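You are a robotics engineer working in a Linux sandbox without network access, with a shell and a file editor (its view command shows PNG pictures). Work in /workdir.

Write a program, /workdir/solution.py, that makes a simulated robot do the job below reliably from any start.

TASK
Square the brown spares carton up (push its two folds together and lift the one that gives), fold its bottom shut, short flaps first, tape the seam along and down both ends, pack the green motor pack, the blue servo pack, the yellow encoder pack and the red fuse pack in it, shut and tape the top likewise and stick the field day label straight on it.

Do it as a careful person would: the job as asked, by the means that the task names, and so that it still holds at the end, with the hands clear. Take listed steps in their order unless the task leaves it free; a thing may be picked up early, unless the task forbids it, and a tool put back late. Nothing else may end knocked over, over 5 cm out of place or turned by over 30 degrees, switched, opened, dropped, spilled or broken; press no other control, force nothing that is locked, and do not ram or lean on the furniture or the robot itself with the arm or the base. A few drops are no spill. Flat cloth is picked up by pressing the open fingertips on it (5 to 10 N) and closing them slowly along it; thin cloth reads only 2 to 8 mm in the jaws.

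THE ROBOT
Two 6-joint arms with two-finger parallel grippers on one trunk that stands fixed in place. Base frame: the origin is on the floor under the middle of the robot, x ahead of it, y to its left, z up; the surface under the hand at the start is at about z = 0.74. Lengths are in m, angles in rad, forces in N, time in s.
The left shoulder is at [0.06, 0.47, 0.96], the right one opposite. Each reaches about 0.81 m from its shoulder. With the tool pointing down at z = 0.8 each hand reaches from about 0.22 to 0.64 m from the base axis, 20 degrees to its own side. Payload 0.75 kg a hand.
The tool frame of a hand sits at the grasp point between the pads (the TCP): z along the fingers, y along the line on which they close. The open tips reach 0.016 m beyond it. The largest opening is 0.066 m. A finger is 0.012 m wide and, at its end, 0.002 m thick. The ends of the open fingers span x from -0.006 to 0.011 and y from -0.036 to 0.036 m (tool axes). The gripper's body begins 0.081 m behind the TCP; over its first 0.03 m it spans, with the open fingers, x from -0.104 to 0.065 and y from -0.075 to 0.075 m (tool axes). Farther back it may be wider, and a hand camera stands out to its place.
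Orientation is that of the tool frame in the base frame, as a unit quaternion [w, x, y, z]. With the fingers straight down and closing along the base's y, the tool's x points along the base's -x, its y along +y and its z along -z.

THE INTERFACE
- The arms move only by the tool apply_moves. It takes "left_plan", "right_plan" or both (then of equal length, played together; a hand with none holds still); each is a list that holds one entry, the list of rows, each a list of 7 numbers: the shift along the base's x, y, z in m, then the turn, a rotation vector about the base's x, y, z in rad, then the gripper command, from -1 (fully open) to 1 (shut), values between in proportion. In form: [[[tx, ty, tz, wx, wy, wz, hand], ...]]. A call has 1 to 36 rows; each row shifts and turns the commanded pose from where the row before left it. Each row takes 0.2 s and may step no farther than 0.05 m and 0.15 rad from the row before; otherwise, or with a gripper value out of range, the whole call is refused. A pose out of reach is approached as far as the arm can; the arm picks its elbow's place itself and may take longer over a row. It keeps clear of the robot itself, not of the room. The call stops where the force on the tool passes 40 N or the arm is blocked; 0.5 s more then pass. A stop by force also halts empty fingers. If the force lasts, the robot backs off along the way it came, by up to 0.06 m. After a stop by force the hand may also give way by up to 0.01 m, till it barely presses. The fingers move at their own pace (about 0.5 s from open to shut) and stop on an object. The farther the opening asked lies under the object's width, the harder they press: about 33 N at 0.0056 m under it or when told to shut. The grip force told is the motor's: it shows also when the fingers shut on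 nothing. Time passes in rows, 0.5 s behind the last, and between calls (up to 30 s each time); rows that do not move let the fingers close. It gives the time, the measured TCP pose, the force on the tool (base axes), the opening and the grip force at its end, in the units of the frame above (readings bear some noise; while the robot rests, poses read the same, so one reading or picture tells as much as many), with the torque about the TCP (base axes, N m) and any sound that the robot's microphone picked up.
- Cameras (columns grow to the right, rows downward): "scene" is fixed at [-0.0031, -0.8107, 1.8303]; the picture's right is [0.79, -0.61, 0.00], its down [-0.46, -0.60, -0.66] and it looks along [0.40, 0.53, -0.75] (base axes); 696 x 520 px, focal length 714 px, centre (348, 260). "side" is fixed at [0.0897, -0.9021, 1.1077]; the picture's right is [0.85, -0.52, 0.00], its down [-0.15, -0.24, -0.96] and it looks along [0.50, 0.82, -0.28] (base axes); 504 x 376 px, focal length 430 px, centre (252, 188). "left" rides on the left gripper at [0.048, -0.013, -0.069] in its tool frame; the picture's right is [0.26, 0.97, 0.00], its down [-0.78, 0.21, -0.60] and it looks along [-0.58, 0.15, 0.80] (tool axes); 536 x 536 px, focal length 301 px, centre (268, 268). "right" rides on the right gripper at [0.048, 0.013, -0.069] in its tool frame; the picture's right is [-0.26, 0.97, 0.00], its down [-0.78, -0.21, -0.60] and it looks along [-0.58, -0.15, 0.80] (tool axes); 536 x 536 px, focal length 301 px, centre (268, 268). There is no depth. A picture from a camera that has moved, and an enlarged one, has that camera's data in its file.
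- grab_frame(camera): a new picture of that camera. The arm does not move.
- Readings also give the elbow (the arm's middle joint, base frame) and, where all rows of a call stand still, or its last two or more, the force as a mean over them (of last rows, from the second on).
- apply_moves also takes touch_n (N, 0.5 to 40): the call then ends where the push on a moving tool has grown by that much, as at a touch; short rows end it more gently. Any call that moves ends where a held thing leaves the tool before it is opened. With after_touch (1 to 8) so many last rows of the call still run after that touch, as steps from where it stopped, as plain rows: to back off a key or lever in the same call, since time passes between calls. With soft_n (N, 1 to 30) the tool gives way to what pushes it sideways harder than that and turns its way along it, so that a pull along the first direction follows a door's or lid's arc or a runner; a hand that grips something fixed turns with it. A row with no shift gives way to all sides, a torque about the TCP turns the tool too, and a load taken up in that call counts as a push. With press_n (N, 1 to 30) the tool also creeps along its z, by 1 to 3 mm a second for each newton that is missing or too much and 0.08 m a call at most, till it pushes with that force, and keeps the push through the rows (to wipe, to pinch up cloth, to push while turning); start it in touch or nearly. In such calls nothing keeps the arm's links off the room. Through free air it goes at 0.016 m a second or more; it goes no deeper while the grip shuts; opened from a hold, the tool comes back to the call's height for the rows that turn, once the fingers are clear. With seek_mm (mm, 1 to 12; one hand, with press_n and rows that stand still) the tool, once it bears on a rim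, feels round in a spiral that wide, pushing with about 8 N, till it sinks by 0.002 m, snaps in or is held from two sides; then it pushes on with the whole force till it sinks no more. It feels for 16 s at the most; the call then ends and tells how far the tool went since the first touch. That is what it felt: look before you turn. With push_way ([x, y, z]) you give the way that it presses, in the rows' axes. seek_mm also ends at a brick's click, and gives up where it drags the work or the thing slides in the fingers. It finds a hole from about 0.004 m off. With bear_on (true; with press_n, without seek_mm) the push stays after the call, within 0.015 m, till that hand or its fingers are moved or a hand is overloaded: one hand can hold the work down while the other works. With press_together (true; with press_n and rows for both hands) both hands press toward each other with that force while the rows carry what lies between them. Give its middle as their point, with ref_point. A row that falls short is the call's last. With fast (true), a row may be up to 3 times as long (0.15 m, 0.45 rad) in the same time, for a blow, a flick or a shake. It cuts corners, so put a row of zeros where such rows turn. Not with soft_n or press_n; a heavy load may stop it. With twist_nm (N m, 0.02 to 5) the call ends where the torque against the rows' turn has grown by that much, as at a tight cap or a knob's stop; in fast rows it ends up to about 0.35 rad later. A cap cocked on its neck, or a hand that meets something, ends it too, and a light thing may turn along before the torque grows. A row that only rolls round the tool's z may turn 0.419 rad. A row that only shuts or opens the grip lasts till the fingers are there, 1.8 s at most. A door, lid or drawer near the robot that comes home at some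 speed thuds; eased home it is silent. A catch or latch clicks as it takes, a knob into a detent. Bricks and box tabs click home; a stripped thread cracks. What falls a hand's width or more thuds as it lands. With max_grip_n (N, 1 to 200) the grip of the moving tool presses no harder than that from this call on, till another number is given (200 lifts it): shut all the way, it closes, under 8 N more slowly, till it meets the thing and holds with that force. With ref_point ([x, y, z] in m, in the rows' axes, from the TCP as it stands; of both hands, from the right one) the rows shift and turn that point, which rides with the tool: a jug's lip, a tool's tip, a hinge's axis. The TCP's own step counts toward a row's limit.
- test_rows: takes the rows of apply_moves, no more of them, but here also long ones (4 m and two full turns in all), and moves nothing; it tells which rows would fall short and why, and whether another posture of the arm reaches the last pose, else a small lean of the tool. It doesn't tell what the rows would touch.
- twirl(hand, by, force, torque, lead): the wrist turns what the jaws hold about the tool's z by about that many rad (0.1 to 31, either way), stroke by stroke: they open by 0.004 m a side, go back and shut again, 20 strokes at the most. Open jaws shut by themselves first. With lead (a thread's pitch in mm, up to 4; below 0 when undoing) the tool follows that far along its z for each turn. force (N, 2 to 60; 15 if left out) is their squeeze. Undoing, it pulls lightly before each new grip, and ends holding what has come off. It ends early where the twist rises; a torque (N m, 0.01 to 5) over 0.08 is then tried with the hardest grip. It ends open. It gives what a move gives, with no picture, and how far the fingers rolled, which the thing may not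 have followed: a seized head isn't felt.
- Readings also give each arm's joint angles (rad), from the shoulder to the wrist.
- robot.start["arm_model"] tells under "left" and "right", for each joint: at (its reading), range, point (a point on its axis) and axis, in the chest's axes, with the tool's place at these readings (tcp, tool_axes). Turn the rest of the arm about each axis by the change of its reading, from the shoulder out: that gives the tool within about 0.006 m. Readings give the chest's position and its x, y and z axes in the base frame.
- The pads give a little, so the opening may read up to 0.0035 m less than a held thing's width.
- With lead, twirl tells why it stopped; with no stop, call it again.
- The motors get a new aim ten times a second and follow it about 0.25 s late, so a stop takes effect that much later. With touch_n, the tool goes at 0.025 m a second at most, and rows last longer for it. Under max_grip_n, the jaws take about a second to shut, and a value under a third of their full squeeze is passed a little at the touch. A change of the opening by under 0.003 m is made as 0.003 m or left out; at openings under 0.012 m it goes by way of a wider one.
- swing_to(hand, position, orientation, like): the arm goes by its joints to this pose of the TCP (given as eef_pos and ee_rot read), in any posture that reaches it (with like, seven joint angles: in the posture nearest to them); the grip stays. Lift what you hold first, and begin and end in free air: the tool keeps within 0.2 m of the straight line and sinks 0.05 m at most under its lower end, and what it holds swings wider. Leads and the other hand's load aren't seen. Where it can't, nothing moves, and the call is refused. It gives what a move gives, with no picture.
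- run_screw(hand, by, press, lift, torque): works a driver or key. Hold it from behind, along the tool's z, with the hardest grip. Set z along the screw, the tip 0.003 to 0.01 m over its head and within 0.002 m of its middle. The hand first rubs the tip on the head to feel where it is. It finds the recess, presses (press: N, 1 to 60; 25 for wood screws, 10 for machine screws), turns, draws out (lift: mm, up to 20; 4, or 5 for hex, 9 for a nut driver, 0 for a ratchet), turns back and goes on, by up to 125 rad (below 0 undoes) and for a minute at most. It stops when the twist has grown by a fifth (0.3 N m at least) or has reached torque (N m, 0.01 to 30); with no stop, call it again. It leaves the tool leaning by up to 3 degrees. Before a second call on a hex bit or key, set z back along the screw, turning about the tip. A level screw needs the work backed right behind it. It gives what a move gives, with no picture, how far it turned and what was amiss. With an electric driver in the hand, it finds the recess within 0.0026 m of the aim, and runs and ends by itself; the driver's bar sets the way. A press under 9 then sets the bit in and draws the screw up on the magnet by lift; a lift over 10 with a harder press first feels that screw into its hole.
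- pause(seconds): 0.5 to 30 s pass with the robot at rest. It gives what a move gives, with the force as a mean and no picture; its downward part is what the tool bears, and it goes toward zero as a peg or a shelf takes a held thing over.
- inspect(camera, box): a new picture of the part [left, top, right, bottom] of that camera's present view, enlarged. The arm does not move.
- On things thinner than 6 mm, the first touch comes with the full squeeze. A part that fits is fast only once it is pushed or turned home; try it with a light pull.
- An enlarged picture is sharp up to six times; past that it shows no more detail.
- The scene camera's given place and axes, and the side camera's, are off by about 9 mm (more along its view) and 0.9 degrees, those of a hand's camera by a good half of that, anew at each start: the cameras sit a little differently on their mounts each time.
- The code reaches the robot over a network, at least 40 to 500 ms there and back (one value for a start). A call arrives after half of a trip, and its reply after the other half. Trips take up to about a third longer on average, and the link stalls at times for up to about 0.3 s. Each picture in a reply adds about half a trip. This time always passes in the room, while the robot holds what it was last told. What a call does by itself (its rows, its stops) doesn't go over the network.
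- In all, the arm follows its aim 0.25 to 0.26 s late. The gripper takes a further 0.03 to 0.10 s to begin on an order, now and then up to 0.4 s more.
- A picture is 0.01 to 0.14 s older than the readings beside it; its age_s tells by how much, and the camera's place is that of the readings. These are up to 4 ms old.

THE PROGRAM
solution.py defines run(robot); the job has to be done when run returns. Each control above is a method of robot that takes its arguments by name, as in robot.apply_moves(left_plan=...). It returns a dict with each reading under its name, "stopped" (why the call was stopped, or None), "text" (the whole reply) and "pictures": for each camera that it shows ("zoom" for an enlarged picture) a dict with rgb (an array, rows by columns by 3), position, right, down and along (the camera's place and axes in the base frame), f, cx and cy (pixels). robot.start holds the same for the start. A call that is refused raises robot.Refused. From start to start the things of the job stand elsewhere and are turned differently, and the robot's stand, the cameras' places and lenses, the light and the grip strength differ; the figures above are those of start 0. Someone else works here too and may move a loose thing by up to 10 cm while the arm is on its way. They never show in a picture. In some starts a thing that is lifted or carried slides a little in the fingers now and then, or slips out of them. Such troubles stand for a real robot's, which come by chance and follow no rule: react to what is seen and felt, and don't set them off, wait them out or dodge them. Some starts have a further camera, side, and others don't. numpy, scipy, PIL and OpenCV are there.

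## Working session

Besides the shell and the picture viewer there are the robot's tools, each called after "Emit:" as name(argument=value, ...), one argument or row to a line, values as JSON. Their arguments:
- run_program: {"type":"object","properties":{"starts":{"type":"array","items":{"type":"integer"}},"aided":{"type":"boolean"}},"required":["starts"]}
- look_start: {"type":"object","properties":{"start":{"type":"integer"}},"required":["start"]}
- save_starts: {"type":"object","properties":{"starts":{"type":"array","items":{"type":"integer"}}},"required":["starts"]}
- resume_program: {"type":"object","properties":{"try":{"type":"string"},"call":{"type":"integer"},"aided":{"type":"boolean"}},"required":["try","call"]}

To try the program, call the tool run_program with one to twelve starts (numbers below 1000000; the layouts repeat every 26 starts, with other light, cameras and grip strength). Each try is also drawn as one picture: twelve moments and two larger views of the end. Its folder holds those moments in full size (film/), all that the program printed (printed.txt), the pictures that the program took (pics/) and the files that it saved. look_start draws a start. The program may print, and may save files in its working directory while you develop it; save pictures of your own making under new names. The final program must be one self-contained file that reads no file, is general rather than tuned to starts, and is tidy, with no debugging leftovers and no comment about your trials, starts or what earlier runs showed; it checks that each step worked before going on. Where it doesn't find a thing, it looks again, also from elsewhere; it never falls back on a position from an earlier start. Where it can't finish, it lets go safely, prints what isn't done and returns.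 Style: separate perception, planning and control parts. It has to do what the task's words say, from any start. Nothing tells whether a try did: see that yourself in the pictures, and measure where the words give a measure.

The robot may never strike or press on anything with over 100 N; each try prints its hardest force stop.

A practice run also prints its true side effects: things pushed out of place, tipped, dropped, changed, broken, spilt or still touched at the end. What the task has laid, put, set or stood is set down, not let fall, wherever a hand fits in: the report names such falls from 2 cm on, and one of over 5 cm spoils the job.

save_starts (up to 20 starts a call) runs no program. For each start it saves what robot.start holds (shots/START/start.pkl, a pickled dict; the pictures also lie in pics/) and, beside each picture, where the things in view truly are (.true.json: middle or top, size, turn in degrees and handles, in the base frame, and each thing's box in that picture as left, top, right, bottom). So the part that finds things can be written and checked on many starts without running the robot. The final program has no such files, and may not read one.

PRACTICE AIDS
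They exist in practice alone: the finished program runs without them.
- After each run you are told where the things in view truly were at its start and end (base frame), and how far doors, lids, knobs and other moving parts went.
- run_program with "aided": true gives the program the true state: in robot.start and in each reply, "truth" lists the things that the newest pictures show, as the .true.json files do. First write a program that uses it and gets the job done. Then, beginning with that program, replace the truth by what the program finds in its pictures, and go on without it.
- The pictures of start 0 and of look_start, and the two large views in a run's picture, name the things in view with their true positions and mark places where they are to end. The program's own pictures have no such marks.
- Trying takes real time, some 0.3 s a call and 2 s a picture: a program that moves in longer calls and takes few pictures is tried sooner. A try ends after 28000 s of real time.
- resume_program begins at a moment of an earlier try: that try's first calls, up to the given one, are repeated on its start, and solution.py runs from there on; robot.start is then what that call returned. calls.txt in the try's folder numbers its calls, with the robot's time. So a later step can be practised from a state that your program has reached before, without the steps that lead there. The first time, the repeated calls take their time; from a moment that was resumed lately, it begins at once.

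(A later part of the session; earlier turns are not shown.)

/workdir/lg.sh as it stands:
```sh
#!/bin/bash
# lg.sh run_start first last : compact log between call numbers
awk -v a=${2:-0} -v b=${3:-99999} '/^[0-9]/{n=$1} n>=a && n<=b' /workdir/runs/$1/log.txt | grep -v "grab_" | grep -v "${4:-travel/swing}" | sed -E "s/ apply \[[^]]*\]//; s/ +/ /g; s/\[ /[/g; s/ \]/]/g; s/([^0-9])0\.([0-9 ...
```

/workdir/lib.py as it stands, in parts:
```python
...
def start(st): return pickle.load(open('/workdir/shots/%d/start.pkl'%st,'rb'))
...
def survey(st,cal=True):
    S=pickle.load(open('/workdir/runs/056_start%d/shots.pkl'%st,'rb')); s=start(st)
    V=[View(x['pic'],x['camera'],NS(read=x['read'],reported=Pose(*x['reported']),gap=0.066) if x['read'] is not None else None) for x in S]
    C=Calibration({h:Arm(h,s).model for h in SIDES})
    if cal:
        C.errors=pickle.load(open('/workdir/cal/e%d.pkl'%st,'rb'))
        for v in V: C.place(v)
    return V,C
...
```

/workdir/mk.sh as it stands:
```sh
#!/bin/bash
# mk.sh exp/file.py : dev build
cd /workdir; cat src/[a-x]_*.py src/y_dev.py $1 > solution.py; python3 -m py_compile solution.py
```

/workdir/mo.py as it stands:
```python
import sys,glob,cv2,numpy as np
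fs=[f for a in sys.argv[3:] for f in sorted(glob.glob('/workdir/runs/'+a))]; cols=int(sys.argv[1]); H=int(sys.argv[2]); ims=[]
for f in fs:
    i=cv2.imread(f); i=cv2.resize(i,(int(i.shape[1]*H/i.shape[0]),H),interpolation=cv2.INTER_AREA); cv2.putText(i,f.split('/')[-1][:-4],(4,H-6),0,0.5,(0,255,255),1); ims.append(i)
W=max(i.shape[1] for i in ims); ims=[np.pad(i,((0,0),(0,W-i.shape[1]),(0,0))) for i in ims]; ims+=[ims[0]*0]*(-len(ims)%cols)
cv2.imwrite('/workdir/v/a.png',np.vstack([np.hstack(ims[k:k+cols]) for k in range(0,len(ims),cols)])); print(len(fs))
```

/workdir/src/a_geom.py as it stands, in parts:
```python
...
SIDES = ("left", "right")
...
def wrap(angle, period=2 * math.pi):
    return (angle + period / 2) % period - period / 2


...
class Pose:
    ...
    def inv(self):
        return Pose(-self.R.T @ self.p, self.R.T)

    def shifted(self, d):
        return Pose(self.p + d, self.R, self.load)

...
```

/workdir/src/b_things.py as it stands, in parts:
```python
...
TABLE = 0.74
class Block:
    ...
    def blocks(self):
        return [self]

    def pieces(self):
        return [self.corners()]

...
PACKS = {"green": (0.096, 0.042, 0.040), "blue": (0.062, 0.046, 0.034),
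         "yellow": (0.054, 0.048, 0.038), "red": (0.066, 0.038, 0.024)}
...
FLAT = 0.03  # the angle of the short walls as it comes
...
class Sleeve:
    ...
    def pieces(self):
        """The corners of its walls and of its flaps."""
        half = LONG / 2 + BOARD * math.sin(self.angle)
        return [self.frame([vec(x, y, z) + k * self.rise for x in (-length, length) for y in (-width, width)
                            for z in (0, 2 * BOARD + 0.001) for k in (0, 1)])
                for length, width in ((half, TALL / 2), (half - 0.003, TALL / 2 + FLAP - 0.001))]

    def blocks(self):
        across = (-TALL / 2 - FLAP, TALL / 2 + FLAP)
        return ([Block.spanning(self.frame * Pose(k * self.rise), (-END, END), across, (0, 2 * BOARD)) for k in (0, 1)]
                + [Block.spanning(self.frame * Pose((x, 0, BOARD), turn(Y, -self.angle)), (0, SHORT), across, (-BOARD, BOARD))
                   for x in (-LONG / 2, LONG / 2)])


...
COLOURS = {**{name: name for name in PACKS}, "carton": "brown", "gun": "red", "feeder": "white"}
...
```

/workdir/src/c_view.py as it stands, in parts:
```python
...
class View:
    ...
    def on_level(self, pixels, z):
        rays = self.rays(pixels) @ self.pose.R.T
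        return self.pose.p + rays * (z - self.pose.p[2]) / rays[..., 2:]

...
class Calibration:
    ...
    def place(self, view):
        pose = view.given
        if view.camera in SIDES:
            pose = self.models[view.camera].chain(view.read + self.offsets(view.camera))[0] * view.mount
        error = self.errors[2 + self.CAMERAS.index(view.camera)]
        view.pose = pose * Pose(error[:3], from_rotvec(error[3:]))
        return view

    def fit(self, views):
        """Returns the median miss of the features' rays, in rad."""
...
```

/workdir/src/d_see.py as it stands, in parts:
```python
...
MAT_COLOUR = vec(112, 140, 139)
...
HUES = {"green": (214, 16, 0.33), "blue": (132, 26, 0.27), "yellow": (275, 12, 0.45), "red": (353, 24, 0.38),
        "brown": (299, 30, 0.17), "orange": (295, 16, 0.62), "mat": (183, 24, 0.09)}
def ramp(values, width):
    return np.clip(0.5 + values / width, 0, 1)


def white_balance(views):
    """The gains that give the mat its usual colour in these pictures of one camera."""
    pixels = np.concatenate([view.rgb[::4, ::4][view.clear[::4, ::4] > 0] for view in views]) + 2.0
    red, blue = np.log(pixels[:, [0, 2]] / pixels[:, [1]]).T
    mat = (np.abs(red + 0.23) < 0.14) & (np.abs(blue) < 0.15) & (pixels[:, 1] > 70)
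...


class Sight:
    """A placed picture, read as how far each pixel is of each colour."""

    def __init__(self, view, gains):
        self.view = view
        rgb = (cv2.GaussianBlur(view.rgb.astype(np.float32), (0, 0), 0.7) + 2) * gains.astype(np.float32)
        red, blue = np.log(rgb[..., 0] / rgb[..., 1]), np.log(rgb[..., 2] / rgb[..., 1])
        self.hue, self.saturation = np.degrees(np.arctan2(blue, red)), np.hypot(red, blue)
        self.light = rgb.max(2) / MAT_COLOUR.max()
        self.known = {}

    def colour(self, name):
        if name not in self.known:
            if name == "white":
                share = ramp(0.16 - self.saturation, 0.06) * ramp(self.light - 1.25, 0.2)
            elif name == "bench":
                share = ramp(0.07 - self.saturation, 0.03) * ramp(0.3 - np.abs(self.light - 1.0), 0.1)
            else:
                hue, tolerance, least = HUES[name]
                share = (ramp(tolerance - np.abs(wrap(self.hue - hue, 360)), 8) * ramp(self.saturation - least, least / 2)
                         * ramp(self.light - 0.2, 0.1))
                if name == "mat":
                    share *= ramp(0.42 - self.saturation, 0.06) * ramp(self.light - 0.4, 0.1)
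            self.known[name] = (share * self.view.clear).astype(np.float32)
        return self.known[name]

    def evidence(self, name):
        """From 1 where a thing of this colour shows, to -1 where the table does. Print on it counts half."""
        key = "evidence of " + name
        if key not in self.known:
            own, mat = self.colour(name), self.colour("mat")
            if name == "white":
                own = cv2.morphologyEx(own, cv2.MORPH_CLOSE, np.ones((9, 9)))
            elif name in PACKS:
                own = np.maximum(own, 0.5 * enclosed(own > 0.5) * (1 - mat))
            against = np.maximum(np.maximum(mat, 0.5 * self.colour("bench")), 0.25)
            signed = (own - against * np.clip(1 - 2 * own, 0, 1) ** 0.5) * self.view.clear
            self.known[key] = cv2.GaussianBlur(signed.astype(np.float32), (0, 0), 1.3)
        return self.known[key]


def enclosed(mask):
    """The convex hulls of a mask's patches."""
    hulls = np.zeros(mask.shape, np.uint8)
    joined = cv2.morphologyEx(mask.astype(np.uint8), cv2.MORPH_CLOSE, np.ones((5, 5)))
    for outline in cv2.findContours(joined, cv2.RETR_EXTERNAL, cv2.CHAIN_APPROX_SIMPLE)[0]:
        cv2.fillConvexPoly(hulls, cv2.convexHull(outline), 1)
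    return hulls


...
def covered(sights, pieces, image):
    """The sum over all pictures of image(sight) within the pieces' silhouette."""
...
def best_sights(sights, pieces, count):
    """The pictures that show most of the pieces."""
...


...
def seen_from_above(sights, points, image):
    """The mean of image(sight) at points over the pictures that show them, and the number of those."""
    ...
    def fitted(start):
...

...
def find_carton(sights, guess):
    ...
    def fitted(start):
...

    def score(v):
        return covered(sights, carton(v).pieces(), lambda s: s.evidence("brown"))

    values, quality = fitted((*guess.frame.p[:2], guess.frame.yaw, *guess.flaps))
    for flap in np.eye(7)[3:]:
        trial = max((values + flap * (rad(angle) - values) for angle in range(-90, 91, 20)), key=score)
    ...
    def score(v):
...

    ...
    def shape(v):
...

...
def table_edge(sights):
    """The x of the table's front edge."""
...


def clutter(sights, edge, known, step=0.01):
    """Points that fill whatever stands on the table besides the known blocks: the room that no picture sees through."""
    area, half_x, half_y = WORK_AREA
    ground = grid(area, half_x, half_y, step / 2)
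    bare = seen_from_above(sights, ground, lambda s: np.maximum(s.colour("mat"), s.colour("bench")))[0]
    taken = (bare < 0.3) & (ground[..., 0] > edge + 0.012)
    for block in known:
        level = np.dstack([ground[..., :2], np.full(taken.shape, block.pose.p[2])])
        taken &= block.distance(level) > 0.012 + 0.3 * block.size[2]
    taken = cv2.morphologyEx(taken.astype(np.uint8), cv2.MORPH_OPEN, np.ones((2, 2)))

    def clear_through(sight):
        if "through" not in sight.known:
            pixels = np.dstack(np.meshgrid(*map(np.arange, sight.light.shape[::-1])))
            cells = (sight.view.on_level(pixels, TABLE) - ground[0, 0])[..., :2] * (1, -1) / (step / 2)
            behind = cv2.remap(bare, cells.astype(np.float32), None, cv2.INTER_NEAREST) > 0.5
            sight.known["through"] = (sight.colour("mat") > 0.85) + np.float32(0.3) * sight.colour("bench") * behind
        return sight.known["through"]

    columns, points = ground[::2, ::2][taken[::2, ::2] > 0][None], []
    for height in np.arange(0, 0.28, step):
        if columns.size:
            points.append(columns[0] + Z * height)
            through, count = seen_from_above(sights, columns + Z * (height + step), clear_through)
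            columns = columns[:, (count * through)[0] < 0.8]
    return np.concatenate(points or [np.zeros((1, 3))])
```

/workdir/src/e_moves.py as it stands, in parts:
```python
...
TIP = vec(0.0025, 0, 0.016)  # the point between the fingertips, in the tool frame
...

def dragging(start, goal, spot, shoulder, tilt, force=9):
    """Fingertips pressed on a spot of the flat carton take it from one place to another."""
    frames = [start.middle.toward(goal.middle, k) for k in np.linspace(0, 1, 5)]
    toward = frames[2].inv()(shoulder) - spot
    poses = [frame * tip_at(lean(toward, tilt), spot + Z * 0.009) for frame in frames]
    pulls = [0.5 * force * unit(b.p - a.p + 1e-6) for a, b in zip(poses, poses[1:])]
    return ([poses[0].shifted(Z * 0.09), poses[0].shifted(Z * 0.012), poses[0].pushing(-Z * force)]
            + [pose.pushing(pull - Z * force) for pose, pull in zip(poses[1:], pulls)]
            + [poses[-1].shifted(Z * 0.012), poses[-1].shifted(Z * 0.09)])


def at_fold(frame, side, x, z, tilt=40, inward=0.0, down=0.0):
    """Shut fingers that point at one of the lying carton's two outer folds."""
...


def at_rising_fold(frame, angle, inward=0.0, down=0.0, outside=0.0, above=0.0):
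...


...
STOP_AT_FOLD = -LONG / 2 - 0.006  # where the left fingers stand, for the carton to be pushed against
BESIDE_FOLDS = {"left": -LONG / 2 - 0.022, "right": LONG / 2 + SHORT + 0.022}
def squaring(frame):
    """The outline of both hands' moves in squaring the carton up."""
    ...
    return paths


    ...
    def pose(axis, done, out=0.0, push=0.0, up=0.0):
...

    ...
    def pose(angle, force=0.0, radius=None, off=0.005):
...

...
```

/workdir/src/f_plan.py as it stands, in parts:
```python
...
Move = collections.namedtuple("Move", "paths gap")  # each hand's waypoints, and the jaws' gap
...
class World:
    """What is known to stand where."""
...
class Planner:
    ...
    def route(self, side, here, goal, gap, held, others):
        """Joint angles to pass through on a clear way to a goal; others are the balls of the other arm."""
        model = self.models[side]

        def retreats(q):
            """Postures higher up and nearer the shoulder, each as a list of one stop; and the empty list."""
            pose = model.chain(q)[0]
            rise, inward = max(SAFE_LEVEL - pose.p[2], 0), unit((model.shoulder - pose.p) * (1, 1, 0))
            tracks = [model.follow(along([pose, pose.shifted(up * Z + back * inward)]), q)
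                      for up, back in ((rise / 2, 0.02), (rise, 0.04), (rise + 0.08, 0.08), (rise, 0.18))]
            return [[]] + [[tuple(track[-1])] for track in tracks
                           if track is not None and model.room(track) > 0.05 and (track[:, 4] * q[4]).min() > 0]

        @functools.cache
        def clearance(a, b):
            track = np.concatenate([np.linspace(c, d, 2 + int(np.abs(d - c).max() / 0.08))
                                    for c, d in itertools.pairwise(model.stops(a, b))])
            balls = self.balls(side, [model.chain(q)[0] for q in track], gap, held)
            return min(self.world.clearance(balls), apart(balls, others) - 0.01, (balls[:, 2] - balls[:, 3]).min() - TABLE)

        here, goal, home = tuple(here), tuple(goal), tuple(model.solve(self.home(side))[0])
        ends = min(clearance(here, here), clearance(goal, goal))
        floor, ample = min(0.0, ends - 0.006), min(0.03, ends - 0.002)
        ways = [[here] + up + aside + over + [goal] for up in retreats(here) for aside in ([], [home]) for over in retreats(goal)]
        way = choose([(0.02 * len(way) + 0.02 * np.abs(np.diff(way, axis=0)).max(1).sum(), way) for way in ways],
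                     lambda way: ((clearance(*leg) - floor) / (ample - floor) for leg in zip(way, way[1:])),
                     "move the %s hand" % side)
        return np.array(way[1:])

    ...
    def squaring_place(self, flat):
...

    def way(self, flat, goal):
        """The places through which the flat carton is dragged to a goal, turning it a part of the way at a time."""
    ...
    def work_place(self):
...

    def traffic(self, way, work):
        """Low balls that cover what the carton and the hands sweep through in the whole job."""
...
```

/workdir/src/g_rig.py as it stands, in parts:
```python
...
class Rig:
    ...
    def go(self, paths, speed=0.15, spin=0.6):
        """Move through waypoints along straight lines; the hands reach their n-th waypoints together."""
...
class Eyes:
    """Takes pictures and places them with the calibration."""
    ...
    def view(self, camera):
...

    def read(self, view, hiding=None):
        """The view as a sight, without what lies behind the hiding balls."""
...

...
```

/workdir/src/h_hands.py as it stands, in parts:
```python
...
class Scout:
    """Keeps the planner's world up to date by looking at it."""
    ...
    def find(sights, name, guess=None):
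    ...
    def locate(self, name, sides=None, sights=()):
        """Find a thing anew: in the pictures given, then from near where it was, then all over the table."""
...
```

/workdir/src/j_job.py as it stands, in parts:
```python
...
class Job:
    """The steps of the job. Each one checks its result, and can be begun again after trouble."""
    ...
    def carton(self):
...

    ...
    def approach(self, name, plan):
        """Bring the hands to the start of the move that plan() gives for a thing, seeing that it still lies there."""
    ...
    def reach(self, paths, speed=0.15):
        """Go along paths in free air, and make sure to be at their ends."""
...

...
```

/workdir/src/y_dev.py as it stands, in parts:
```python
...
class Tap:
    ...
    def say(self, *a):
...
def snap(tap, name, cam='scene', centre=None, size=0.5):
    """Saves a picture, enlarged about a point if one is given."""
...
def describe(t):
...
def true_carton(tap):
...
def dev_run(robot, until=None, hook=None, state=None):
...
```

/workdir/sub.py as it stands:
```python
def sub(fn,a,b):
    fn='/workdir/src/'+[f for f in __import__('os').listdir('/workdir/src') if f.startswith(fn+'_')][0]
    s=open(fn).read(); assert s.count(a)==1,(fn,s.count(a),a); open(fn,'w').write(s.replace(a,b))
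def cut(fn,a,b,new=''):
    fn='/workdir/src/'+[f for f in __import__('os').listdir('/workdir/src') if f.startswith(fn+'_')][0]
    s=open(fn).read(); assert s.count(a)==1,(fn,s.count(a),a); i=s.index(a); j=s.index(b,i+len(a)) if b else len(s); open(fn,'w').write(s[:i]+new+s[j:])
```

```bash
cd /workdir; cat src/c_view.py; cat > t34.py <<'EOF'
import resource,time
m=lambda s:print(s,resource.getrusage(0).ru_maxrss//1024,'MB %.1fs'%time.process_time())
exec(open('lib.py').read()); m('import')
V,C=survey(3,False); m('views'); E=Eyes.__new__(Eyes); print(C.fit(V)); m('fit')
g={c:white_balance([v for v in V if v.camera==c]) for c in C.CAMERAS}; m('wb')
for v in V: C.place(v)
S=[Sight(v,g[v.camera]) for v in V]; m('sights')
T={}
for n in COLOURS: T[n]=Scout.find(S,n); m(n+describe(T[n]))
e=table_edge(S); c=clutter(S,e,[b for t in T.values() for b in t.blocks()]); m('clutter %d'%len(c))
J=Job(NS(start=start(3),Refused=KeyboardInterrupt)); P=J.planner; P.world=World(e,T,c); w=P.work_place(); m('work'); way=P.way(J.carton,P.squaring_place(J.carton)); m('way'); P.traffic(way,w); m('traffic')
EOF
python3 t34.py
```

```text
# ======================================================================
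# Perception: pictures and their cameras
# ======================================================================

# A finger as its own camera sees it, in the tool frame with the jaws shut.
FINGER_OUTLINE = np.array([(x, y, z) for z, xs, ys in ((0.018, (-0.006, 0.012), (-0.002, 0.005)),
                                                       (-0.05, (-0.03, 0.026), (-0.002, 0.034)))
                           for x in xs for y in ys])
TIP_CORNERS = np.array([(0.0085, 0.033, 0.016), (0.0085, -0.033, 0.016)])  # of the open fingers


class View:
    """A picture with its camera: pose has x to the picture's right, y down and z along the view."""

    def __init__(self, picture, camera, arm=None):
        self.rgb = np.ascontiguousarray(picture["rgb"], np.uint8)
        self.camera = camera
        self.f = float(picture["f"])
        self.centre = vec(picture["cx"], picture["cy"]) - 0.5
        self.pose = self.given = Pose(picture["position"], axes_zx(picture["along"], picture["right"]))
        self.clear = np.ones(self.rgb.shape[:2], np.uint8)
        if arm is not None:
            self.read, self.mount = arm.read, arm.reported.inv() * self.given
            for sign in (1, -1):
                finger = arm.reported((FINGER_OUTLINE + Y * arm.gap / 2) * vec(1, sign, 1))
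                cv2.fillConvexPoly(self.clear, cv2.convexHull(self.project(finger).astype(np.int32)), 0)
            dark = cv2.blur(self.rgb.max(2), (3, 3)) < 70
            self.clear[dark & (cv2.erode(self.clear, np.ones((61, 61))) == 0)] = 0

    def cover(self, balls):
        """Leave out what lies behind these balls (x, y, z, radius)."""
        depths = self.pose.inv()(balls[:, :3])[:, 2]
        for pixel, radius, depth in zip(self.project(balls[:, :3]), balls[:, 3], depths):
            if depth > 0.1:
                cv2.circle(self.clear, tuple(map(int, pixel)), int(self.f * (radius + 0.01) / depth), 0, -1)

    def project(self, points):
        local = self.pose.inv()(points)
        return self.centre + self.f * local[..., :2] / np.maximum(local[..., 2:], 1e-3)

    def rays(self, pixels):
        """Directions through pixels, in the camera's axes."""
        flat = (np.asarray(pixels, float) - self.centre) / self.f
        return np.concatenate([flat, np.ones(flat.shape[:-1] + (1,))], -1)

    def on_level(self, pixels, z):
        rays = self.rays(pixels) @ self.pose.R.T
        return self.pose.p + rays * (z - self.pose.p[2]) / rays[..., 2:]

    def sample(self, points, image=None):
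        """The picture's values where it shows these points (an array of rows by columns by 3)."""
        pixels = self.project(points).astype(np.float32)
        return cv2.remap(self.rgb if image is None else image, pixels, None, cv2.INTER_LINEAR)


def grid(frame, half_x, half_y, step):
    """Points on a frame's xy plane, laid out as a picture: x to the right, y upward."""
    x, y = np.meshgrid(np.arange(-half_x, half_x + step / 2, step), np.arange(half_y, -half_y - step / 2, -step))
    return frame(np.dstack([x, y, np.zeros_like(x)]))


def matched_rays(views):
    """Features that two pictures share, as the pictures' numbers and the rays in each camera's axes."""
    sift, contrast = cv2.SIFT_create(1500, contrastThreshold=0.012), cv2.createCLAHE(2.0, (6, 6))
    features = []
    for view in views:
        grey = contrast.apply(cv2.cvtColor(view.rgb, cv2.COLOR_RGB2GRAY))
        points, marks = sift.detectAndCompute(grey, cv2.erode(view.clear, np.ones((13, 13))))
        if len(points) > 20:
            rays = view.rays(np.array([p.pt for p in points]) - 0.25)
            features.append((views.index(view), rays, np.sqrt(marks / marks.sum(1, keepdims=True))))
    found = []
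    for (i, rays_i, marks_i), (j, rays_j, marks_j) in itertools.combinations(features, 2):
        a, b = views[i].pose, views[j].pose
        if norm(b.p - a.p) < 0.04:
            continue
        distance = 2 - 2 * marks_i @ marks_j.T
        best, two = distance.argmin(1), np.partition(distance, 1, 1)
        sure = (two[:, 0] < 0.6 * two[:, 1]) & (distance.argmin(0)[best] == np.arange(len(best)))
        u, v = rays_i[sure], rays_j[best[sure]]
        u, v = (w[np.abs(skew(u @ a.R.T, v @ b.R.T, b.p - a.p)) < 0.2] for w in (u, v))
        if len(u) >= 12:
            _, fits = cv2.findEssentialMat(u[:, :2], v[:, :2], np.eye(3), cv2.RANSAC, 0.999, 0.004)
            if fits is not None and fits.sum() >= 10:
                keep = np.flatnonzero(fits)
                keep = keep[::1 + len(keep) // 80]
                found.append((np.full(len(keep), i), np.full(len(keep), j), u[keep], v[keep]))
    if len(found) < len(views):
        raise Trouble("the pictures have too little in common to calibrate the arms")
    return [np.concatenate(part) for part in zip(*found)]


def skew(u, v, base):
    """The angle by which rays from two cameras, a base apart, miss each other."""
    u, v = (w / np.linalg.norm(w, axis=1, keepdims=True) for w in (u, v))
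    across_u, across_v = np.cross(base, u), np.cross(base, v)
    return (across_u * v).sum(1) / np.sqrt((across_u ** 2 + across_v ** 2).sum(1))


def tip_rays(views):
    """Rays to the corners of the open fingers, which stay dark through all pictures of their camera."""
    first = views[0]
    bright = np.sort([view.rgb.mean(2, dtype=np.float32) for view in views], 0)[-3:].mean(0)
    limit = 0.6 * np.median(bright[first.clear == 0]) + 0.4 * np.median(bright[first.clear == 1])
    tool = first.pose * first.mount.inv()
    rays = []
    for corner in TIP_CORNERS:
        points = grid(Pose(corner), 0.022, 0.022, 0.0001)
        dark = points[first.sample(tool(points), bright) < limit]
        rays.append(first.mount.inv()(dark[np.argmax(dark[:, 0] - np.abs(dark[:, 1]))]))
    return np.array(rays)


class Calibration:
    """The joints' offsets and the cameras' misplacements, found from features that pictures share."""

    SPREAD = np.array([np.radians([1.5, 0.7, 0.7, 3, 1.5, 3])] * 2
                      + [[0.004, 0.004, 0.008, 0.009, 0.009, 0.009]] * 2 + [[0.01, 0.01, 0.015, 0.017, 0.017, 0.017]])
    CAMERAS = SIDES + ("scene",)

    def __init__(self, models):
        self.models = models
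        self.errors = np.zeros_like(self.SPREAD)

    def offsets(self, side):
        return self.errors[SIDES.index(side)].copy()

    def place(self, view):
        pose = view.given
        if view.camera in SIDES:
            pose = self.models[view.camera].chain(view.read + self.offsets(view.camera))[0] * view.mount
        error = self.errors[2 + self.CAMERAS.index(view.camera)]
        view.pose = pose * Pose(error[:3], from_rotvec(error[3:]))
        return view

    def fit(self, views):
        """Returns the median miss of the features' rays, in rad."""
        i, j, u, v = matched_rays(views)
        own = [[view for view in views if view.camera == side] for side in SIDES]
        tips = [(mine[0].mount, tip_rays(mine)) for mine in own]

        def misses(x):
            self.errors = x.reshape(self.SPREAD.shape) * self.SPREAD
            p = np.array([self.place(view).pose.p for view in views])
            R = np.array([view.pose.R for view in views])
            parts = [skew(np.einsum("nij,nj->ni", R[i], u), np.einsum("nij,nj->ni", R[j], v), p[j] - p[i])]
            for (mount, rays), error in zip(tips, self.errors[2:]):
                seen = (mount * Pose(error[:3], from_rotvec(error[3:]))).inv()(TIP_CORNERS)
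                parts.append((seen / seen[:, 2:] - rays / rays[:, 2:])[:, :2].ravel())
            return np.concatenate(parts)

        x = np.zeros(self.SPREAD.size)
        for scale in (0.08, 0.04, 0.02, 0.01, 0.005, 0.003, 0.002, 0.002, 0.0015, 0.0015):
            miss = misses(x)
            slope = np.column_stack([(misses(x + 1e-4 * e) - miss) / 1e-4 for e in np.eye(len(x))])
            trust = np.r_[0.1 / (scale ** 2 + miss[:len(i)] ** 2), 1 / (0.002 ** 2 + (miss[len(i):] / 5) ** 2)]
            weighted = slope.T * trust
            x = x - np.linalg.solve(weighted @ slope + np.eye(len(x)), weighted @ miss + x)
        return float(np.median(np.abs(misses(x))))
import 81 MB 0.4s
views 118 MB 0.6s
0.0011339441976222714
fit 215 MB 9.4s
wb 215 MB 9.4s
sights 290 MB 9.8s
greenblock(0.446 -0.069 -7.0) h0.040 452 MB 10.4s
blueblock(0.472 0.022 -16.9) h0.034 539 MB 11.3s
yellowblock(0.351 0.155 -45.0) h0.038 621 MB 11.7s
redblock(0.356 0.004 -160.1) h0.024 707 MB 12.6s
cartonsleeve(0.504 -0.245 -111.3) 2 763 MB 12.8s
gun(0.486 -0.710 5.5) 772 MB 13.1s
feeder(0.568 0.000 13.9) 845 MB 13.4s
clutter 4978 897 MB 14.0s
work 897 MB 16.9s
way 897 MB 23.6s
traffic 897 MB 23.7s
```

```bash
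cd /workdir; cat > /tmp/ed3.py <<'EOF'
from sub import *
cut('d','class Sight:','def enclosed(','''class Sight:
    """A placed picture, read as how far each pixel is of each colour. Only the maps that were used last are kept."""

    def __init__(self, view, gains):
        self.view, self.gains = view, gains.astype(np.float32)

    @functools.lru_cache(10)
    def tones(self):
        """Each pixel's hue, saturation and light."""
        rgb = (cv2.GaussianBlur(self.view.rgb.astype(np.float32), (0, 0), 0.7) + 2) * self.gains
        red, blue = np.log(rgb[..., 0] / rgb[..., 1]), np.log(rgb[..., 2] / rgb[..., 1])
        return np.degrees(np.arctan2(blue, red)), np.hypot(red, blue), rgb.max(2) / float(MAT_COLOUR.max())

    @property
    def saturation(self):
        return self.tones()[1]

    @property
    def light(self):
        return self.tones()[2]

    @functools.lru_cache(20)
    def colour(self, name):
        hues, saturation, light = self.tones()
        if name == "white":
            share = ramp(0.16 - saturation, 0.06) * ramp(light - 1.25, 0.2)
        elif name == "bench":
            share = ramp(0.07 - saturation, 0.03) * ramp(0.3 - np.abs(light - 1.0), 0.1)
        else:
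            hue, tolerance, least = HUES[name]
            share = (ramp(tolerance - np.abs(wrap(hues - hue, 360)), 8) * ramp(saturation - least, least / 2)
                     * ramp(light - 0.2, 0.1))
            if name == "mat":
                share *= ramp(0.42 - saturation, 0.06) * ramp(light - 0.4, 0.1)
        return (share * self.view.clear).astype(np.float32)

    @functools.lru_cache(32)
    def evidence(self, name):
        """From 1 where a thing of this colour shows, to -1 where the table does. Print on it counts half."""
        own, mat = self.colour(name), self.colour("mat")
        if name == "white":
            own = cv2.morphologyEx(own, cv2.MORPH_CLOSE, np.ones((9, 9)))
        elif name in PACKS:
            own = np.maximum(own, 0.5 * enclosed(own > 0.5) * (1 - mat))
        against = np.maximum(np.maximum(mat, 0.5 * self.colour("bench")), 0.25)
        signed = (own - against * np.clip(1 - 2 * own, 0, 1) ** 0.5) * self.view.clear
        return cv2.GaussianBlur(signed.astype(np.float32), (0, 0), 1.3)


''')
cut('d','    def clear_through(sight):','    return np.concatenate(points or','''    @functools.cache
    def clear_through(sight):
        """How sure it is that the table shows, in per cent."""
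        pixels = np.dstack(np.meshgrid(*map(np.arange, sight.light.shape[::-1])))
        cells = (sight.view.on_level(pixels, TABLE) - ground[0, 0])[..., :2] * (1, -1) / (step / 2)
        behind = cv2.remap(bare, cells.astype(np.float32), None, cv2.INTER_NEAREST) > 0.5
        return (100 * (sight.colour("mat") > 0.85) + 30 * sight.colour("bench") * behind).astype(np.uint8)

    columns, points = ground[::2, ::2][taken[::2, ::2] > 0][None], []
    for height in np.arange(0, 0.28, step):
        if columns.size:
            points.append(columns[0] + Z * height)
            through, count = seen_from_above(sights, columns + Z * (height + step), clear_through)
            columns = columns[:, (count * through)[0] < 80]
''')
sub('d','''    def score(v):
        return covered(sights, carton(v).pieces(), lambda s: s.evidence("brown"))

    values, quality = fitted((*guess''','''    def score(v):
        return covered(sights, carton(v).pieces(), lambda s: s.evidence("brown"))

    sights = best_sights(sights, guess.pieces(), 6)
    values, quality = fitted((*guess''')
EOF
python3 /tmp/ed3.py; python3 t34.py
```

```text
import 82 MB 0.4s
views 118 MB 0.6s
0.0011339441976222714
fit 215 MB 9.4s
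wb 215 MB 9.4s
sights 215 MB 9.4s
greenblock(0.446 -0.069 -7.0) h0.040 259 MB 10.5s
blueblock(0.472 0.022 -16.9) h0.034 263 MB 11.8s
yellowblock(0.351 0.155 -45.0) h0.038 263 MB 12.7s
redblock(0.356 0.004 -160.1) h0.024 263 MB 14.0s
cartonsleeve(0.504 -0.245 -111.3) 2 263 MB 16.1s
gun(0.486 -0.710 5.5) 263 MB 16.9s
feeder(0.568 0.000 13.9) 263 MB 20.3s
clutter 4978 294 MB 22.1s
work 294 MB 25.2s
way 294 MB 31.9s
traffic 294 MB 32.0s
```

```bash
cd /workdir; grep -n "STOP\|TROUBLE\|STEP" runs/080_start{4,6}/log.txt | cut -c1-120; n=$(grep STOP runs/080_start4/log.txt | head -1 | cut -d' ' -f1); W=230 ./lg.sh 080_start4 $((n-14)) $((n+62)) "travel/swing\|travel/set_jaws\|inspe\|grab_\|settle"
```

```text
runs/080_start4/log.txt:1:# STEP 0 finding the things 0
runs/080_start4/log.txt:57:# STEP 1 making room 48
runs/080_start4/log.txt:201:# STEP 2 squaring the carton up 178
runs/080_start4/log.txt:221:197 apply [('l', 35), ('r', 35)] t=398.2 attempt/square/raise_walls STOP=stopped in row 30 (
runs/080_start4/log.txt:222:# TROUBLE stopped in row 30 (right hand): the arm was blocked; the commanded pose is now the
runs/080_start4/log.txt:249:223 apply [('l', 35), ('r', 35)] t=451.2 attempt/square/raise_walls STOP=stopped in row 30 (
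runs/080_start4/log.txt:250:# TROUBLE stopped in row 30 (right hand): the arm was blocked; the commanded pose is now the
runs/080_start4/log.txt:290:# STEP 3 standing it bottom up 260
runs/080_start4/log.txt:317:# STEP 4 folding its bottom shut 285
runs/080_start4/log.txt:340:# TROUBLE a short flap doesn't stay down
runs/080_start6/log.txt:1:# STEP 0 finding the things 0
runs/080_start6/log.txt:57:# STEP 1 making room 48
runs/080_start6/log.txt:67:57 apply [('l', 6)] t=105.8 lower/travel/swing STOP=stopped in row 4 (left hand): the held th
runs/080_start6/log.txt:68:# TROUBLE stopped in row 4 (left hand): the held thing left the tool; the commanded pose is n
runs/080_start6/log.txt:139:121 apply [('r', 12)] t=240.4 dev_run/attempt/make_room STOP=stopped in row 7 (right hand): 
runs/080_start6/log.txt:140:# TROUBLE stopped in row 7 (right hand): the force on the tool passed its limit at 42 N (the
runs/080_start6/log.txt:209:# STEP 2 squaring the carton up 184
runs/080_start6/log.txt:241:# STEP 3 standing it bottom up 213
runs/080_start6/log.txt:268:# STEP 4 folding its bottom shut 238
runs/080_start6/log.txt:291:# TROUBLE a short flap doesn't stay down
runs/080_start6/log.txt:317:# TROUBLE the hands haven't got the carton between them
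190 382s attempt/square/raise_walls |l p[.37 -.066 .77] e[0 -1 3] f[-3 2 2] g0 |r p[.475 -.489 .77] e[1 -2 2] f[-4 2 1] g0
191 384s attempt/square/raise_walls |l p[.369 -.066 .755] e[0 -1 3] f[-4 7 9] g0 |r p[.474 -.489 .753] e[1 -2 1] f[-6 0 9] g0
192 385s attempt/square/raise_walls |l p[.369 -.066 .757] e[0 -1 -2] f[1 0 -2] g0
193 387s square/raise_walls/reach |l p[.373 -.081 .76] e[0 0 1] f[-3 4 2] g0 |r p[.47 -.48 .757] e[-2 0 -3] f[5 -2 -4] g0
196 391s attempt/square/raise_walls |l p[.371 -.08 .755] e[-2 1 0] f[0 2 10] g0
197 398s attempt/square/raise_walls STOP=stopped in row 30 (right hand): the arm was blocked;  |l p[.377 -.077 .755] e[4 4 0] f[1 -2 0] g0 |r p[.458 -.425 .903] e[27 -109 -4] f[-1 1 1] g0 || stopped in row 30 (right hand): the arm
# TROUBLE stopped in row 30 (right hand): the arm was blocked; 
199 403s rec/recover/withdraw |l p[.378 -.066 1.039] e[5 -5 10] f[1 -1 -3] g0
200 swing {'hand': 'left'} 405s withdraw/take_over/jump |l p[.378 -.067 1.041] e[5 -5 12] f[2 -2 2] g0
201 408s rec/recover/withdraw |r p[.462 -.438 1.036] e[3 -2 3] f[1 0 -2] g0
202 swing {'hand': 'right'} 409s withdraw/take_over/jump |r p[.462 -.438 1.037] e[3 -2 3] f[1 -1 0] g0
# find_sleeve sleeve(.393 -.187 -74.4) 2 .2s TRUE in [.347, -.198, .819] y-75.0 tNone bb=0 bw=178 fb=0 ft=0 lb=0 lt=0 lw=2 rb=0 rw=2
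216 435s attempt/square/raise_walls |l p[.358 -.05 .771] e[1 0 3] f[-2 2 2] g0 |r p[.473 -.468 .769] e[-1 0 2] f[-4 1 2] g0
217 437s attempt/square/raise_walls |l p[.358 -.049 .754] e[1 0 2] f[-4 7 8] g0 |r p[.474 -.468 .754] e[0 0 2] f[-7 2 8] g0
218 438s attempt/square/raise_walls |l p[.358 -.049 .758] e[1 0 -1] f[1 -2 -4] g0
219 440s square/raise_walls/reach |l p[.361 -.065 .761] e[-1 0 3] f[-1 3 2] g0 |r p[.47 -.46 .758] e[-2 1 -2] f[5 -1 -3] g0
222 444s attempt/square/raise_walls |l p[.361 -.065 .755] e[0 0 0] f[-2 3 11] g0
223 451s attempt/square/raise_walls STOP=stopped in row 30 (right hand): the arm was blocked;  |l p[.366 -.062 .755] e[5 3 0] f[0 -1 0] g0 |r p[.458 -.407 .903] e[31 -108 -6] f[0 0 0] g0 || stopped in row 30 (right hand): the arm 
# TROUBLE stopped in row 30 (right hand): the arm was blocked; 
225 456s rec/recover/withdraw |l p[.367 -.051 1.039] e[5 -4 10] f[0 0 -1] g0 || heard: thud
226 swing {'hand': 'left'} 458s withdraw/take_over/jump |l p[.367 -.051 1.04] e[5 -5 11] f[2 -2 1] g0
227 461s rec/recover/withdraw |r p[.462 -.422 1.037] e[3 -4 4] f[1 0 -3] g0
228 swing {'hand': 'right'} 462s withdraw/take_over/jump |r p[.462 -.422 1.037] e[3 -4 4] f[3 0 1] g0
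# find_sleeve sleeve(.388 -.141 -75.0) 2 .2s TRUE in [.341, -.15, .819] y-76.0 tNone bb=0 bw=178 fb=0 ft=0 lb=0 lt=0 lw=2 rb=0 rw=2
242 487s attempt/square/raise_walls |l p[.356 -.003 .769] e[2 0 2] f[-1 2 2] g0 |r p[.466 -.423 .77] e[0 0 3] f[-3 0 2] g0
243 489s attempt/square/raise_walls |l p[.355 -.003 .755] e[2 0 2] f[-4 6 7] g0 |r p[.467 -.423 .754] e[1 -1 2] f[-7 0 9] g0
244 490s attempt/square/raise_walls |l p[.354 -.003 .758] e[1 -1 -1] f[1 -1 -3] g0
245 492s square/raise_walls/reach |l p[.36 -.019 .761] e[2 -1 2] f[-2 2 2] g0 |r p[.463 -.414 .759] e[-1 2 -2] f[4 -1 -3] g0
248 496s attempt/square/raise_walls |l p[.356 -.016 .755] e[-1 2 0] f[-1 0 10] g0
249 504s attempt/square/raise_walls |l p[.362 -.014 .755] e[4 5 0] f[-2 5 11] g0 |r p[.42 -.25 .911] e[0 3 3] f[1 -1 -1] g0
250 506s attempt/square/raise_walls |r p[.419 -.252 .909] e[-1 0 1] f[2 -1 20] g0
251 509s attempt/square/raise_walls |l p[.32 .12 .894] e[0 -1 0] f[2 -2 -2] g0
252 512s attempt/square/raise_walls |r p[.395 -.156 .868] e[1 -4 1] f[-4 -7 16] g0
253 pause {'seconds': 8} 522s square/raise_walls/pause |l p[.319 .122 .895] e[-1 1 0] f[1 -2 -1] g0 |r p[.395 -.154 .868] e[2 -3 1] f[-2 -5 15] g0
254 527s attempt/square/raise_walls |r p[.423 -.257 .989] e[1 0 0] f[1 0 -3] g0
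```

```bash
cd /workdir; for n in $(grep STOP runs/080_start6/log.txt | head -2 | cut -d' ' -f1); do W=230 ./lg.sh 080_start6 $((n-7)) $((n+9)) "travel/swing\|travel/set_jaws\|inspe\|grab_\|settle"; echo; done; python3 mo.py 4 400 "080_start4/s_[12]*fail*" "080_start6/s_[01]*fail*"
```

```text
# find_pack yellow block(.343 .069 165.4) h.038 .2s 
52 94s park/take/reach |l p[.339 .07 .809] e[-1 -1 1] f[0 -1 1] g66
54 98s make_room/park/take |l p[.347 .069 .78] e[3 -1 2] f[-1 0 1] g66
55 100s park/take/set_jaws |l p[.347 .068 .779] e[3 -1 1] f[-1 2 3] g47
56 102s make_room/park/take |l p[.332 .073 .863] e[0 1 -4] f[0 0 -3] g47
# TROUBLE stopped in row 4 (left hand): the held thing left the tool; 
59 109s rec/recover/withdraw |l p[.332 .196 1.04] e[2 -2 5] f[0 -1 -2] g41
60 swing {'hand': 'left'} 111s withdraw/take_over/jump |l p[.331 .195 1.04] e[2 -3 6] f[-2 1 -1] g41
61 swing {'hand': 'right'} 112s withdraw/take_over/jump |r p[.365 -.343 1.079] e[0 0 1] f[0 0 0] g66
# find_pack yellow block(.318 .105 -3.2) h.038 .2s 
# find_pack yellow block(.318 .103 -2.7) h.038 .2s 

114 230s park/put/lower |l p[.519 .389 .853] e[-1 2 -3] f[4 -1 -2] g55
# find_pack blue block(.557 .381 -10.5) h.034 .3s 
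120 238s dev_run/attempt/make_room |r p[.397 -.35 .776] e[-2 -1 -1] f[0 0 2] g30
121 240s dev_run/attempt/make_room STOP=stopped in row 7 (right hand): the force on the tool passed its limit at 42 N ;  |r p[.395 -.347 .768] e[14 -48 3] f[-1 3 4] g30 || stopped in row 7 (right hand): the force on the tool passe
# TROUBLE stopped in row 7 (right hand): the force on the tool passed its limit at 42 N ; 
123 244s rec/recover/withdraw |l p[.507 .394 1.026] e[0 2 -7] f[0 0 -3] g55
124 swing {'hand': 'left'} 245s withdraw/take_over/jump |l p[.508 .394 1.028] e[1 2 -4] f[2 0 1] g55
125 250s rec/recover/withdraw |r p[.397 -.353 1.04] e[4 -4 5] f[1 1 -2] g30
126 swing {'hand': 'right'} 251s withdraw/take_over/jump |r p[.397 -.352 1.04] e[4 -4 5] f[1 2 1] g30
130 270s dev_run/attempt/make_room |r p[.397 -.349 .777] e[-2 -1 0] f[1 0 1] g30

4
```

View /workdir/v/a.png

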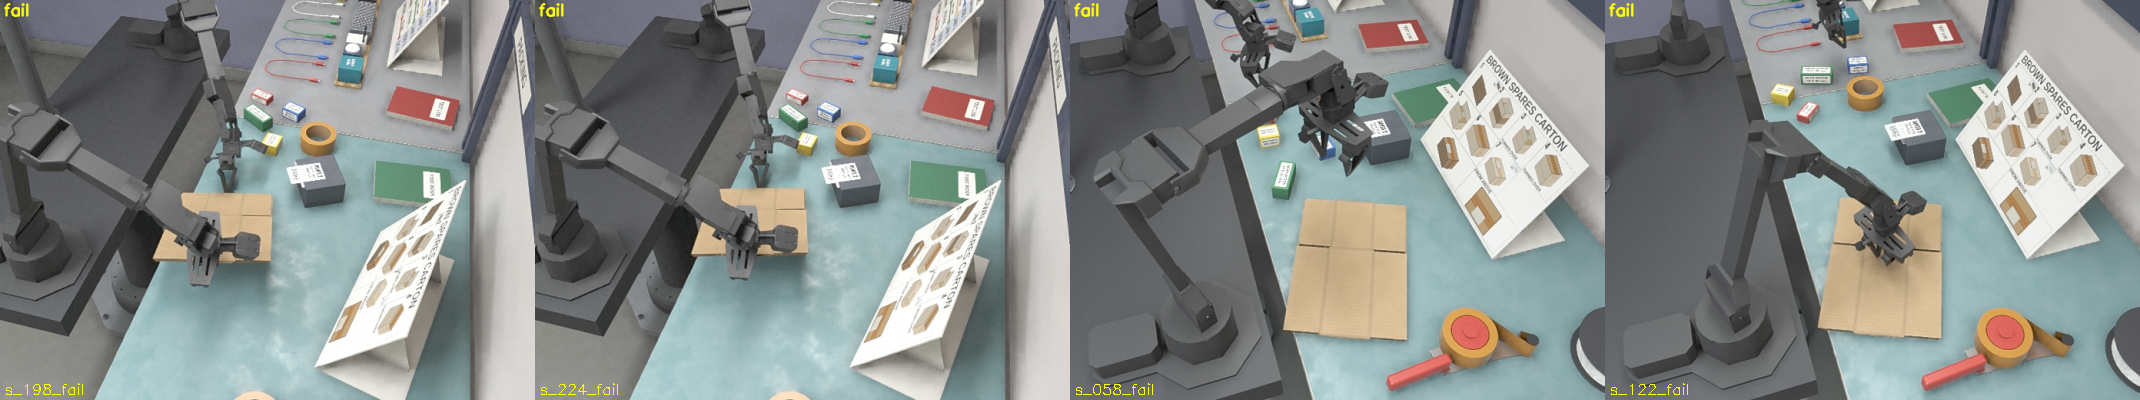

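```bash
cd /workdir; W=230 ./lg.sh 080_start6 129 184 "travel/swing\|travel/set_jaws\|inspe\|grab_\|settle\|park\|take/\|put/\|lower"; for s in 4 7 15; do echo; grep "attempt/make_room \|find_sleeve\|find_flat" runs/080_start$s/log.txt | grep -v grab_ | head -12 | cut -c1-200; done
```

```text
130 270s dev_run/attempt/make_room |r p[.397 -.349 .777] e[-2 -1 0] f[1 0 1] g30
131 273s dev_run/attempt/make_room |r p[.387 -.304 .768] e[6 -5 3] f[0 -8 22] g31
132 275s dev_run/attempt/make_room |r p[.382 -.298 .855] e[1 1 -1] f[0 -1 -2] g30
# find_sleeve sleeve(.415 -.228 -113.7) 3 .1s TRUE in [.373, -.206, .818] y-113.0 tNone bb=0 bw=178 fb=0 lb=0 lt=0 lw=2 rb=0 rt=0 rw=2
146 300s dev_run/attempt/make_room |l p[.356 -.102 .78] e[1 -1 3] f[0 -1 2] g30 |r p[.414 -.489 .777] e[-2 1 0] f[0 0 2] g30
147 303s dev_run/attempt/make_room |l p[.278 -.13 .766] e[-11 -5 1] f[1 5 16] g30 |r p[.475 -.474 .767] e[4 0 1] f[-6 -1 19] g30
148 306s dev_run/attempt/make_room |l p[.29 -.124 .852] e[1 1 -3] f[1 -2 -2] g30 |r p[.472 -.474 .853] e[1 -1 -2] f[0 0 -2] g30
# find_sleeve sleeve(.381 -.226 -91.3) 2 .1s TRUE in [.335, -.221, .819] y-91.0 tNone bb=0 bw=178 fb=0 ft=0 lb=0 lt=0 lw=2 rb=0 rw=2
# find_pack red block(.355 .207 -133.0) h.024 .3s 
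# find_pack red block(.403 .237 -34.0) h.024 .2s 
176 352s dev_run/attempt/make_room |r p[.38 -.3 .777] e[0 0 -1] f[0 0 1] g30
177 355s dev_run/attempt/make_room |r p[.341 -.282 .768] e[0 -3 3] f[6 -2 15] g30
178 357s dev_run/attempt/make_room |r p[.342 -.279 .854] e[1 1 -2] f[-1 -1 -2] g30
# find_sleeve sleeve(.341 -.206 -91.3) 3 .1s TRUE in [.296, -.201, .818] y-91.0 tNone bb=0 bw=178 fb=0 ft=0 lb=0 lt=0 lw=2 rb=0 rw=2
# STEP 2 squaring the carton up 184

# find_flat_carton  sleeve(0.482 -0.269 -109.5) 2 0.6s TRUE in [0.435, -0.254, 0.818] y-110.0 tNone bb=0 bt=0 bw=178 fb=0 lb=0 lw=2 rb=0 rt=0 rw=2
142 apply [('r', 3)] t=292.6 dev_run/attempt/make_room |r p[ 0.457 -0.338  0.776] e[-1  1 -1] f[1 1 2] g30
143 apply [('r', 16)] t=296.9 dev_run/attempt/make_room |r p[ 0.449 -0.263  0.771] e[ 8 -3  6] f[-2 -9 20] g30
144 apply [('r', 8)] t=299.6 dev_run/attempt/make_room |r p[ 0.442 -0.259  0.854] e[ 1  0 -1] f[ 0  1 -3] g30
# find_sleeve  sleeve(0.472 -0.189 -110.6) 2 0.1s TRUE in [0.426, -0.174, 0.818] y-111.0 tNone bb=0 bt=0 bw=178 fb=0 lb=0 lw=2 rb=0 rt=0 rw=2
158 apply [('l', 3), ('r', 3)] t=325.4 dev_run/attempt/make_room |l p[ 0.407 -0.065  0.777] e[1 1 0] f[-1  1  2] g30 |r p[ 0.486 -0.453  0.777] e[-1 -2 -1] f[1 0 2] g30
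159 apply [('l', 16), ('r', 16)] t=329.8 dev_run/attempt/make_room |l p[ 0.297 -0.121  0.766] e[-10  -7   1] f[ 0  5 15] g30 |r p[ 0.579 -0.403  0.77 ] e[6 1 5] f[-7 -3 18] g30
160 apply [('l', 8), ('r', 8)] t=332.4 dev_run/attempt/make_room |l p[ 0.308 -0.114  0.852] e[ 1  0 -3] f[ 0 -1 -1] g30 |r p[ 0.573 -0.405  0.852] e[ 0 -1 -3] f[ 1  0 -4] g30
# find_sleeve  sleeve(0.424 -0.190 -76.7) 2 0.1s TRUE in [0.376, -0.198, 0.818] y-77.0 tNone bb=0 bw=178 fb=0 ft=0 lb=0 lt=0 lw=2 rb=0 rw=2
171 apply [('r', 3)] t=350.5 dev_run/attempt/make_room |r p[ 0.442 -0.264  0.779] e[ 0 -1  2] f[1 1 1] g30
172 apply [('r', 9)] t=353.4 dev_run/attempt/make_room |r p[ 0.42  -0.278  0.77 ] e[-1  1  5] f[ 8  6 18] g30
173 apply [('r', 8)] t=356.2 dev_run/attempt/make_room |r p[ 0.42  -0.277  0.853] e[-1  2 -2] f[ 0  1 -3] g30

# find_flat_carton  sleeve(0.472 -0.179 -104.7) 2 0.6s TRUE in [0.428, -0.17, 0.818] y-105.0 tNone bb=0 bt=0 bw=178 fb=0 lb=0 lw=2 rb=0 rt=0 rw=2
104 apply [('r', 3)] t=231.6 dev_run/attempt/make_room |r p[ 0.454 -0.25   0.777] e[0 1 0] f[1 1 1] g30
105 apply [('r', 9)] t=234.4 dev_run/attempt/make_room |r p[ 0.422 -0.242  0.768] e[ 1 -3  3] f[ 9  0 14] g30
106 apply [('r', 8)] t=237.0 dev_run/attempt/make_room |r p[ 0.421 -0.24   0.853] e[ 0 -1 -2] f[ 0 -1 -2] g30
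# find_sleeve  sleeve(0.439 -0.171 -105.8) 2 0.1s TRUE in [0.396, -0.162, 0.818] y-105.0 tNone bb=0 bw=178 fb=0 lb=0 lt=0 lw=2 rb=0 rt=0 rw=2
120 apply [('l', 3), ('r', 3)] t=259.1 dev_run/attempt/make_room |l p[ 0.363 -0.055  0.781] e[1 0 4] f[ 1 -1  1] g30 |r p[ 0.477 -0.431  0.778] e[1 0 1] f[1 0 2] g30
121 apply [('l', 12), ('r', 12)] t=262.5 dev_run/attempt/make_room |l p[ 0.303 -0.034  0.764] e[-2  5 -1] f[ 6 -5 11] g30 |r p[ 0.455 -0.401  0.768] e[-1 -1  3] f[ 6 -4 12] g29
122 apply [('l', 8), ('r', 8)] t=265.2 dev_run/attempt/make_room |l p[ 0.304 -0.037  0.852] e[-1  1 -4] f[-1 -1 -3] g30 |r p[ 0.456 -0.401  0.853] e[ 1  0 -2] f[-1  0 -3] g30
# find_sleeve  sleeve(0.385 -0.144 -98.6) 4 0.2s TRUE in [0.347, -0.14, 0.819] y-99.0 tNone bb=0 bw=178 fb=0 ft=0 lb=0 lt=0 lw=2 rb=0 rw=2
# find_sleeve  sleeve(0.379 -0.142 -99.0) 6 0.2s TRUE in [0.347, -0.14, 0.819] y-99.0 tNone bb=0 bw=178 fb=0 lb=0 lt=0 lw=2 rb=0 rt=0 rw=2
# find_sleeve  sleeve(0.394 -0.143 -99.4) 90 0.1s TRUE in [0.351, -0.139, 0.818] y-100.0 tNone bb=0 bt=0 bw=88 lb=0 lt=0 lw=91 rb=0 rt=0 rw=91

# find_flat_carton  sleeve(0.498 -0.149 -90.9) 2 0.5s TRUE in [0.451, -0.144, 0.818] y-90.0 tNone bb=0 bt=0 bw=178 fb=0 lb=0 lw=2 rb=0 rw=2
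124 apply [('r', 3)] t=224.5 dev_run/attempt/make_room |r p[ 0.495 -0.223  0.779] e[-3  0  2] f[0 0 1] g30
125 apply [('r', 16)] t=228.6 dev_run/attempt/make_room |r p[ 0.401 -0.181  0.77 ] e[ 0 -2  5] f[ 7  0 14] g31
126 apply [('r', 8)] t=231.1 dev_run/attempt/make_room |r p[ 0.401 -0.18   0.854] e[ 0 -1 -1] f[ 0  1 -3] g30
# find_sleeve  sleeve(0.399 -0.105 -91.1) 4 0.2s TRUE in [0.353, -0.102, 0.818] y-90.0 tNone bb=0 bw=178 fb=0 ft=0 lb=0 lt=0 lw=2 rb=0 rw=2
# find_sleeve  sleeve(0.399 -0.105 -91.1) 4 0.3s TRUE in [0.353, -0.102, 0.818] y-90.0 tNone bb=0 bw=178 fb=0 ft=0 lb=0 lt=0 lw=2 rb=0 rw=2
# find_sleeve  sleeve(0.407 -0.109 -91.7) 93 0.2s TRUE in [0.361, -0.105, 0.818] y-91.0 tNone bb=0 bt=0 bw=88 lb=0 lt=0 lw=91 rb=0 rt=0 rw=91
```

```bash
cd /workdir; ls runs/080_start4/state_02*; sed -i 's/def dragging(start, goal, spot, shoulder, tilt, force=9)/def dragging(start, goal, spot, shoulder, tilt, force=6)/' src/e_moves.py; cat > exp/q1.py <<'EOF'
def hook(job,tap):
    self=job; rig=job.rig; above=0
    job.scout.locate('carton')
    self.approach("carton", lambda: Move(squaring(self.carton.frame), 0))
    frame, angle = self.carton.frame, math.degrees(FLAT)
    rig.go({side: at_fold(frame, side, x, 0.015) for side, x in BESIDE_FOLDS.items()})
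    rig.go({side: at_fold(frame, side, x, 0, down=2) for side, x in BESIDE_FOLDS.items()}, 0.03)
    left, right = (frame.shifted(Z * (rig[side].pose(TIP)[2] - TABLE)) for side in SIDES)
    rig.go({"left": at_fold(left, "left", BESIDE_FOLDS["left"], 0.004)})
    self.reach({"left": at_fold(left, "left", STOP_AT_FOLD, 0.004), "right": at_rising_fold(right, angle, outside=0.015, above=above)}, 0.05)
    rig.go({"left": at_fold(left, "left", STOP_AT_FOLD, 0, down=3)}, 0.03)
    for rise,force in [(angle,3),(2,14),(8,14),(15,10),(30,6)]:
        rig.go({"left": at_fold(left, "left", STOP_AT_FOLD, 0, inward=force / 3, down=3), "right": at_rising_fold(right, rise, force, above=above)}, 0.045)
        snap(tap,'r%d'%rise,'side',rig['right'].pose(TIP),0.12); snap(tap,'l%d'%rise,'side',rig['left'].pose(TIP),0.14)
        tap.say(rise,true_carton(tap),[(frame.inv()(rig[s].pose(TIP))*1000).round(1) for s in SIDES])
    return True
def run(robot):
    dev_run(robot, hook=hook, state='080_start4:178')
EOF
./mk.sh exp/q1.py
```

```text
runs/080_start4/state_02_178.pkl
runs/080_start4/state_02_182.pkl
runs/080_start4/state_02_208.pkl
runs/080_start4/state_02_234.pkl
```

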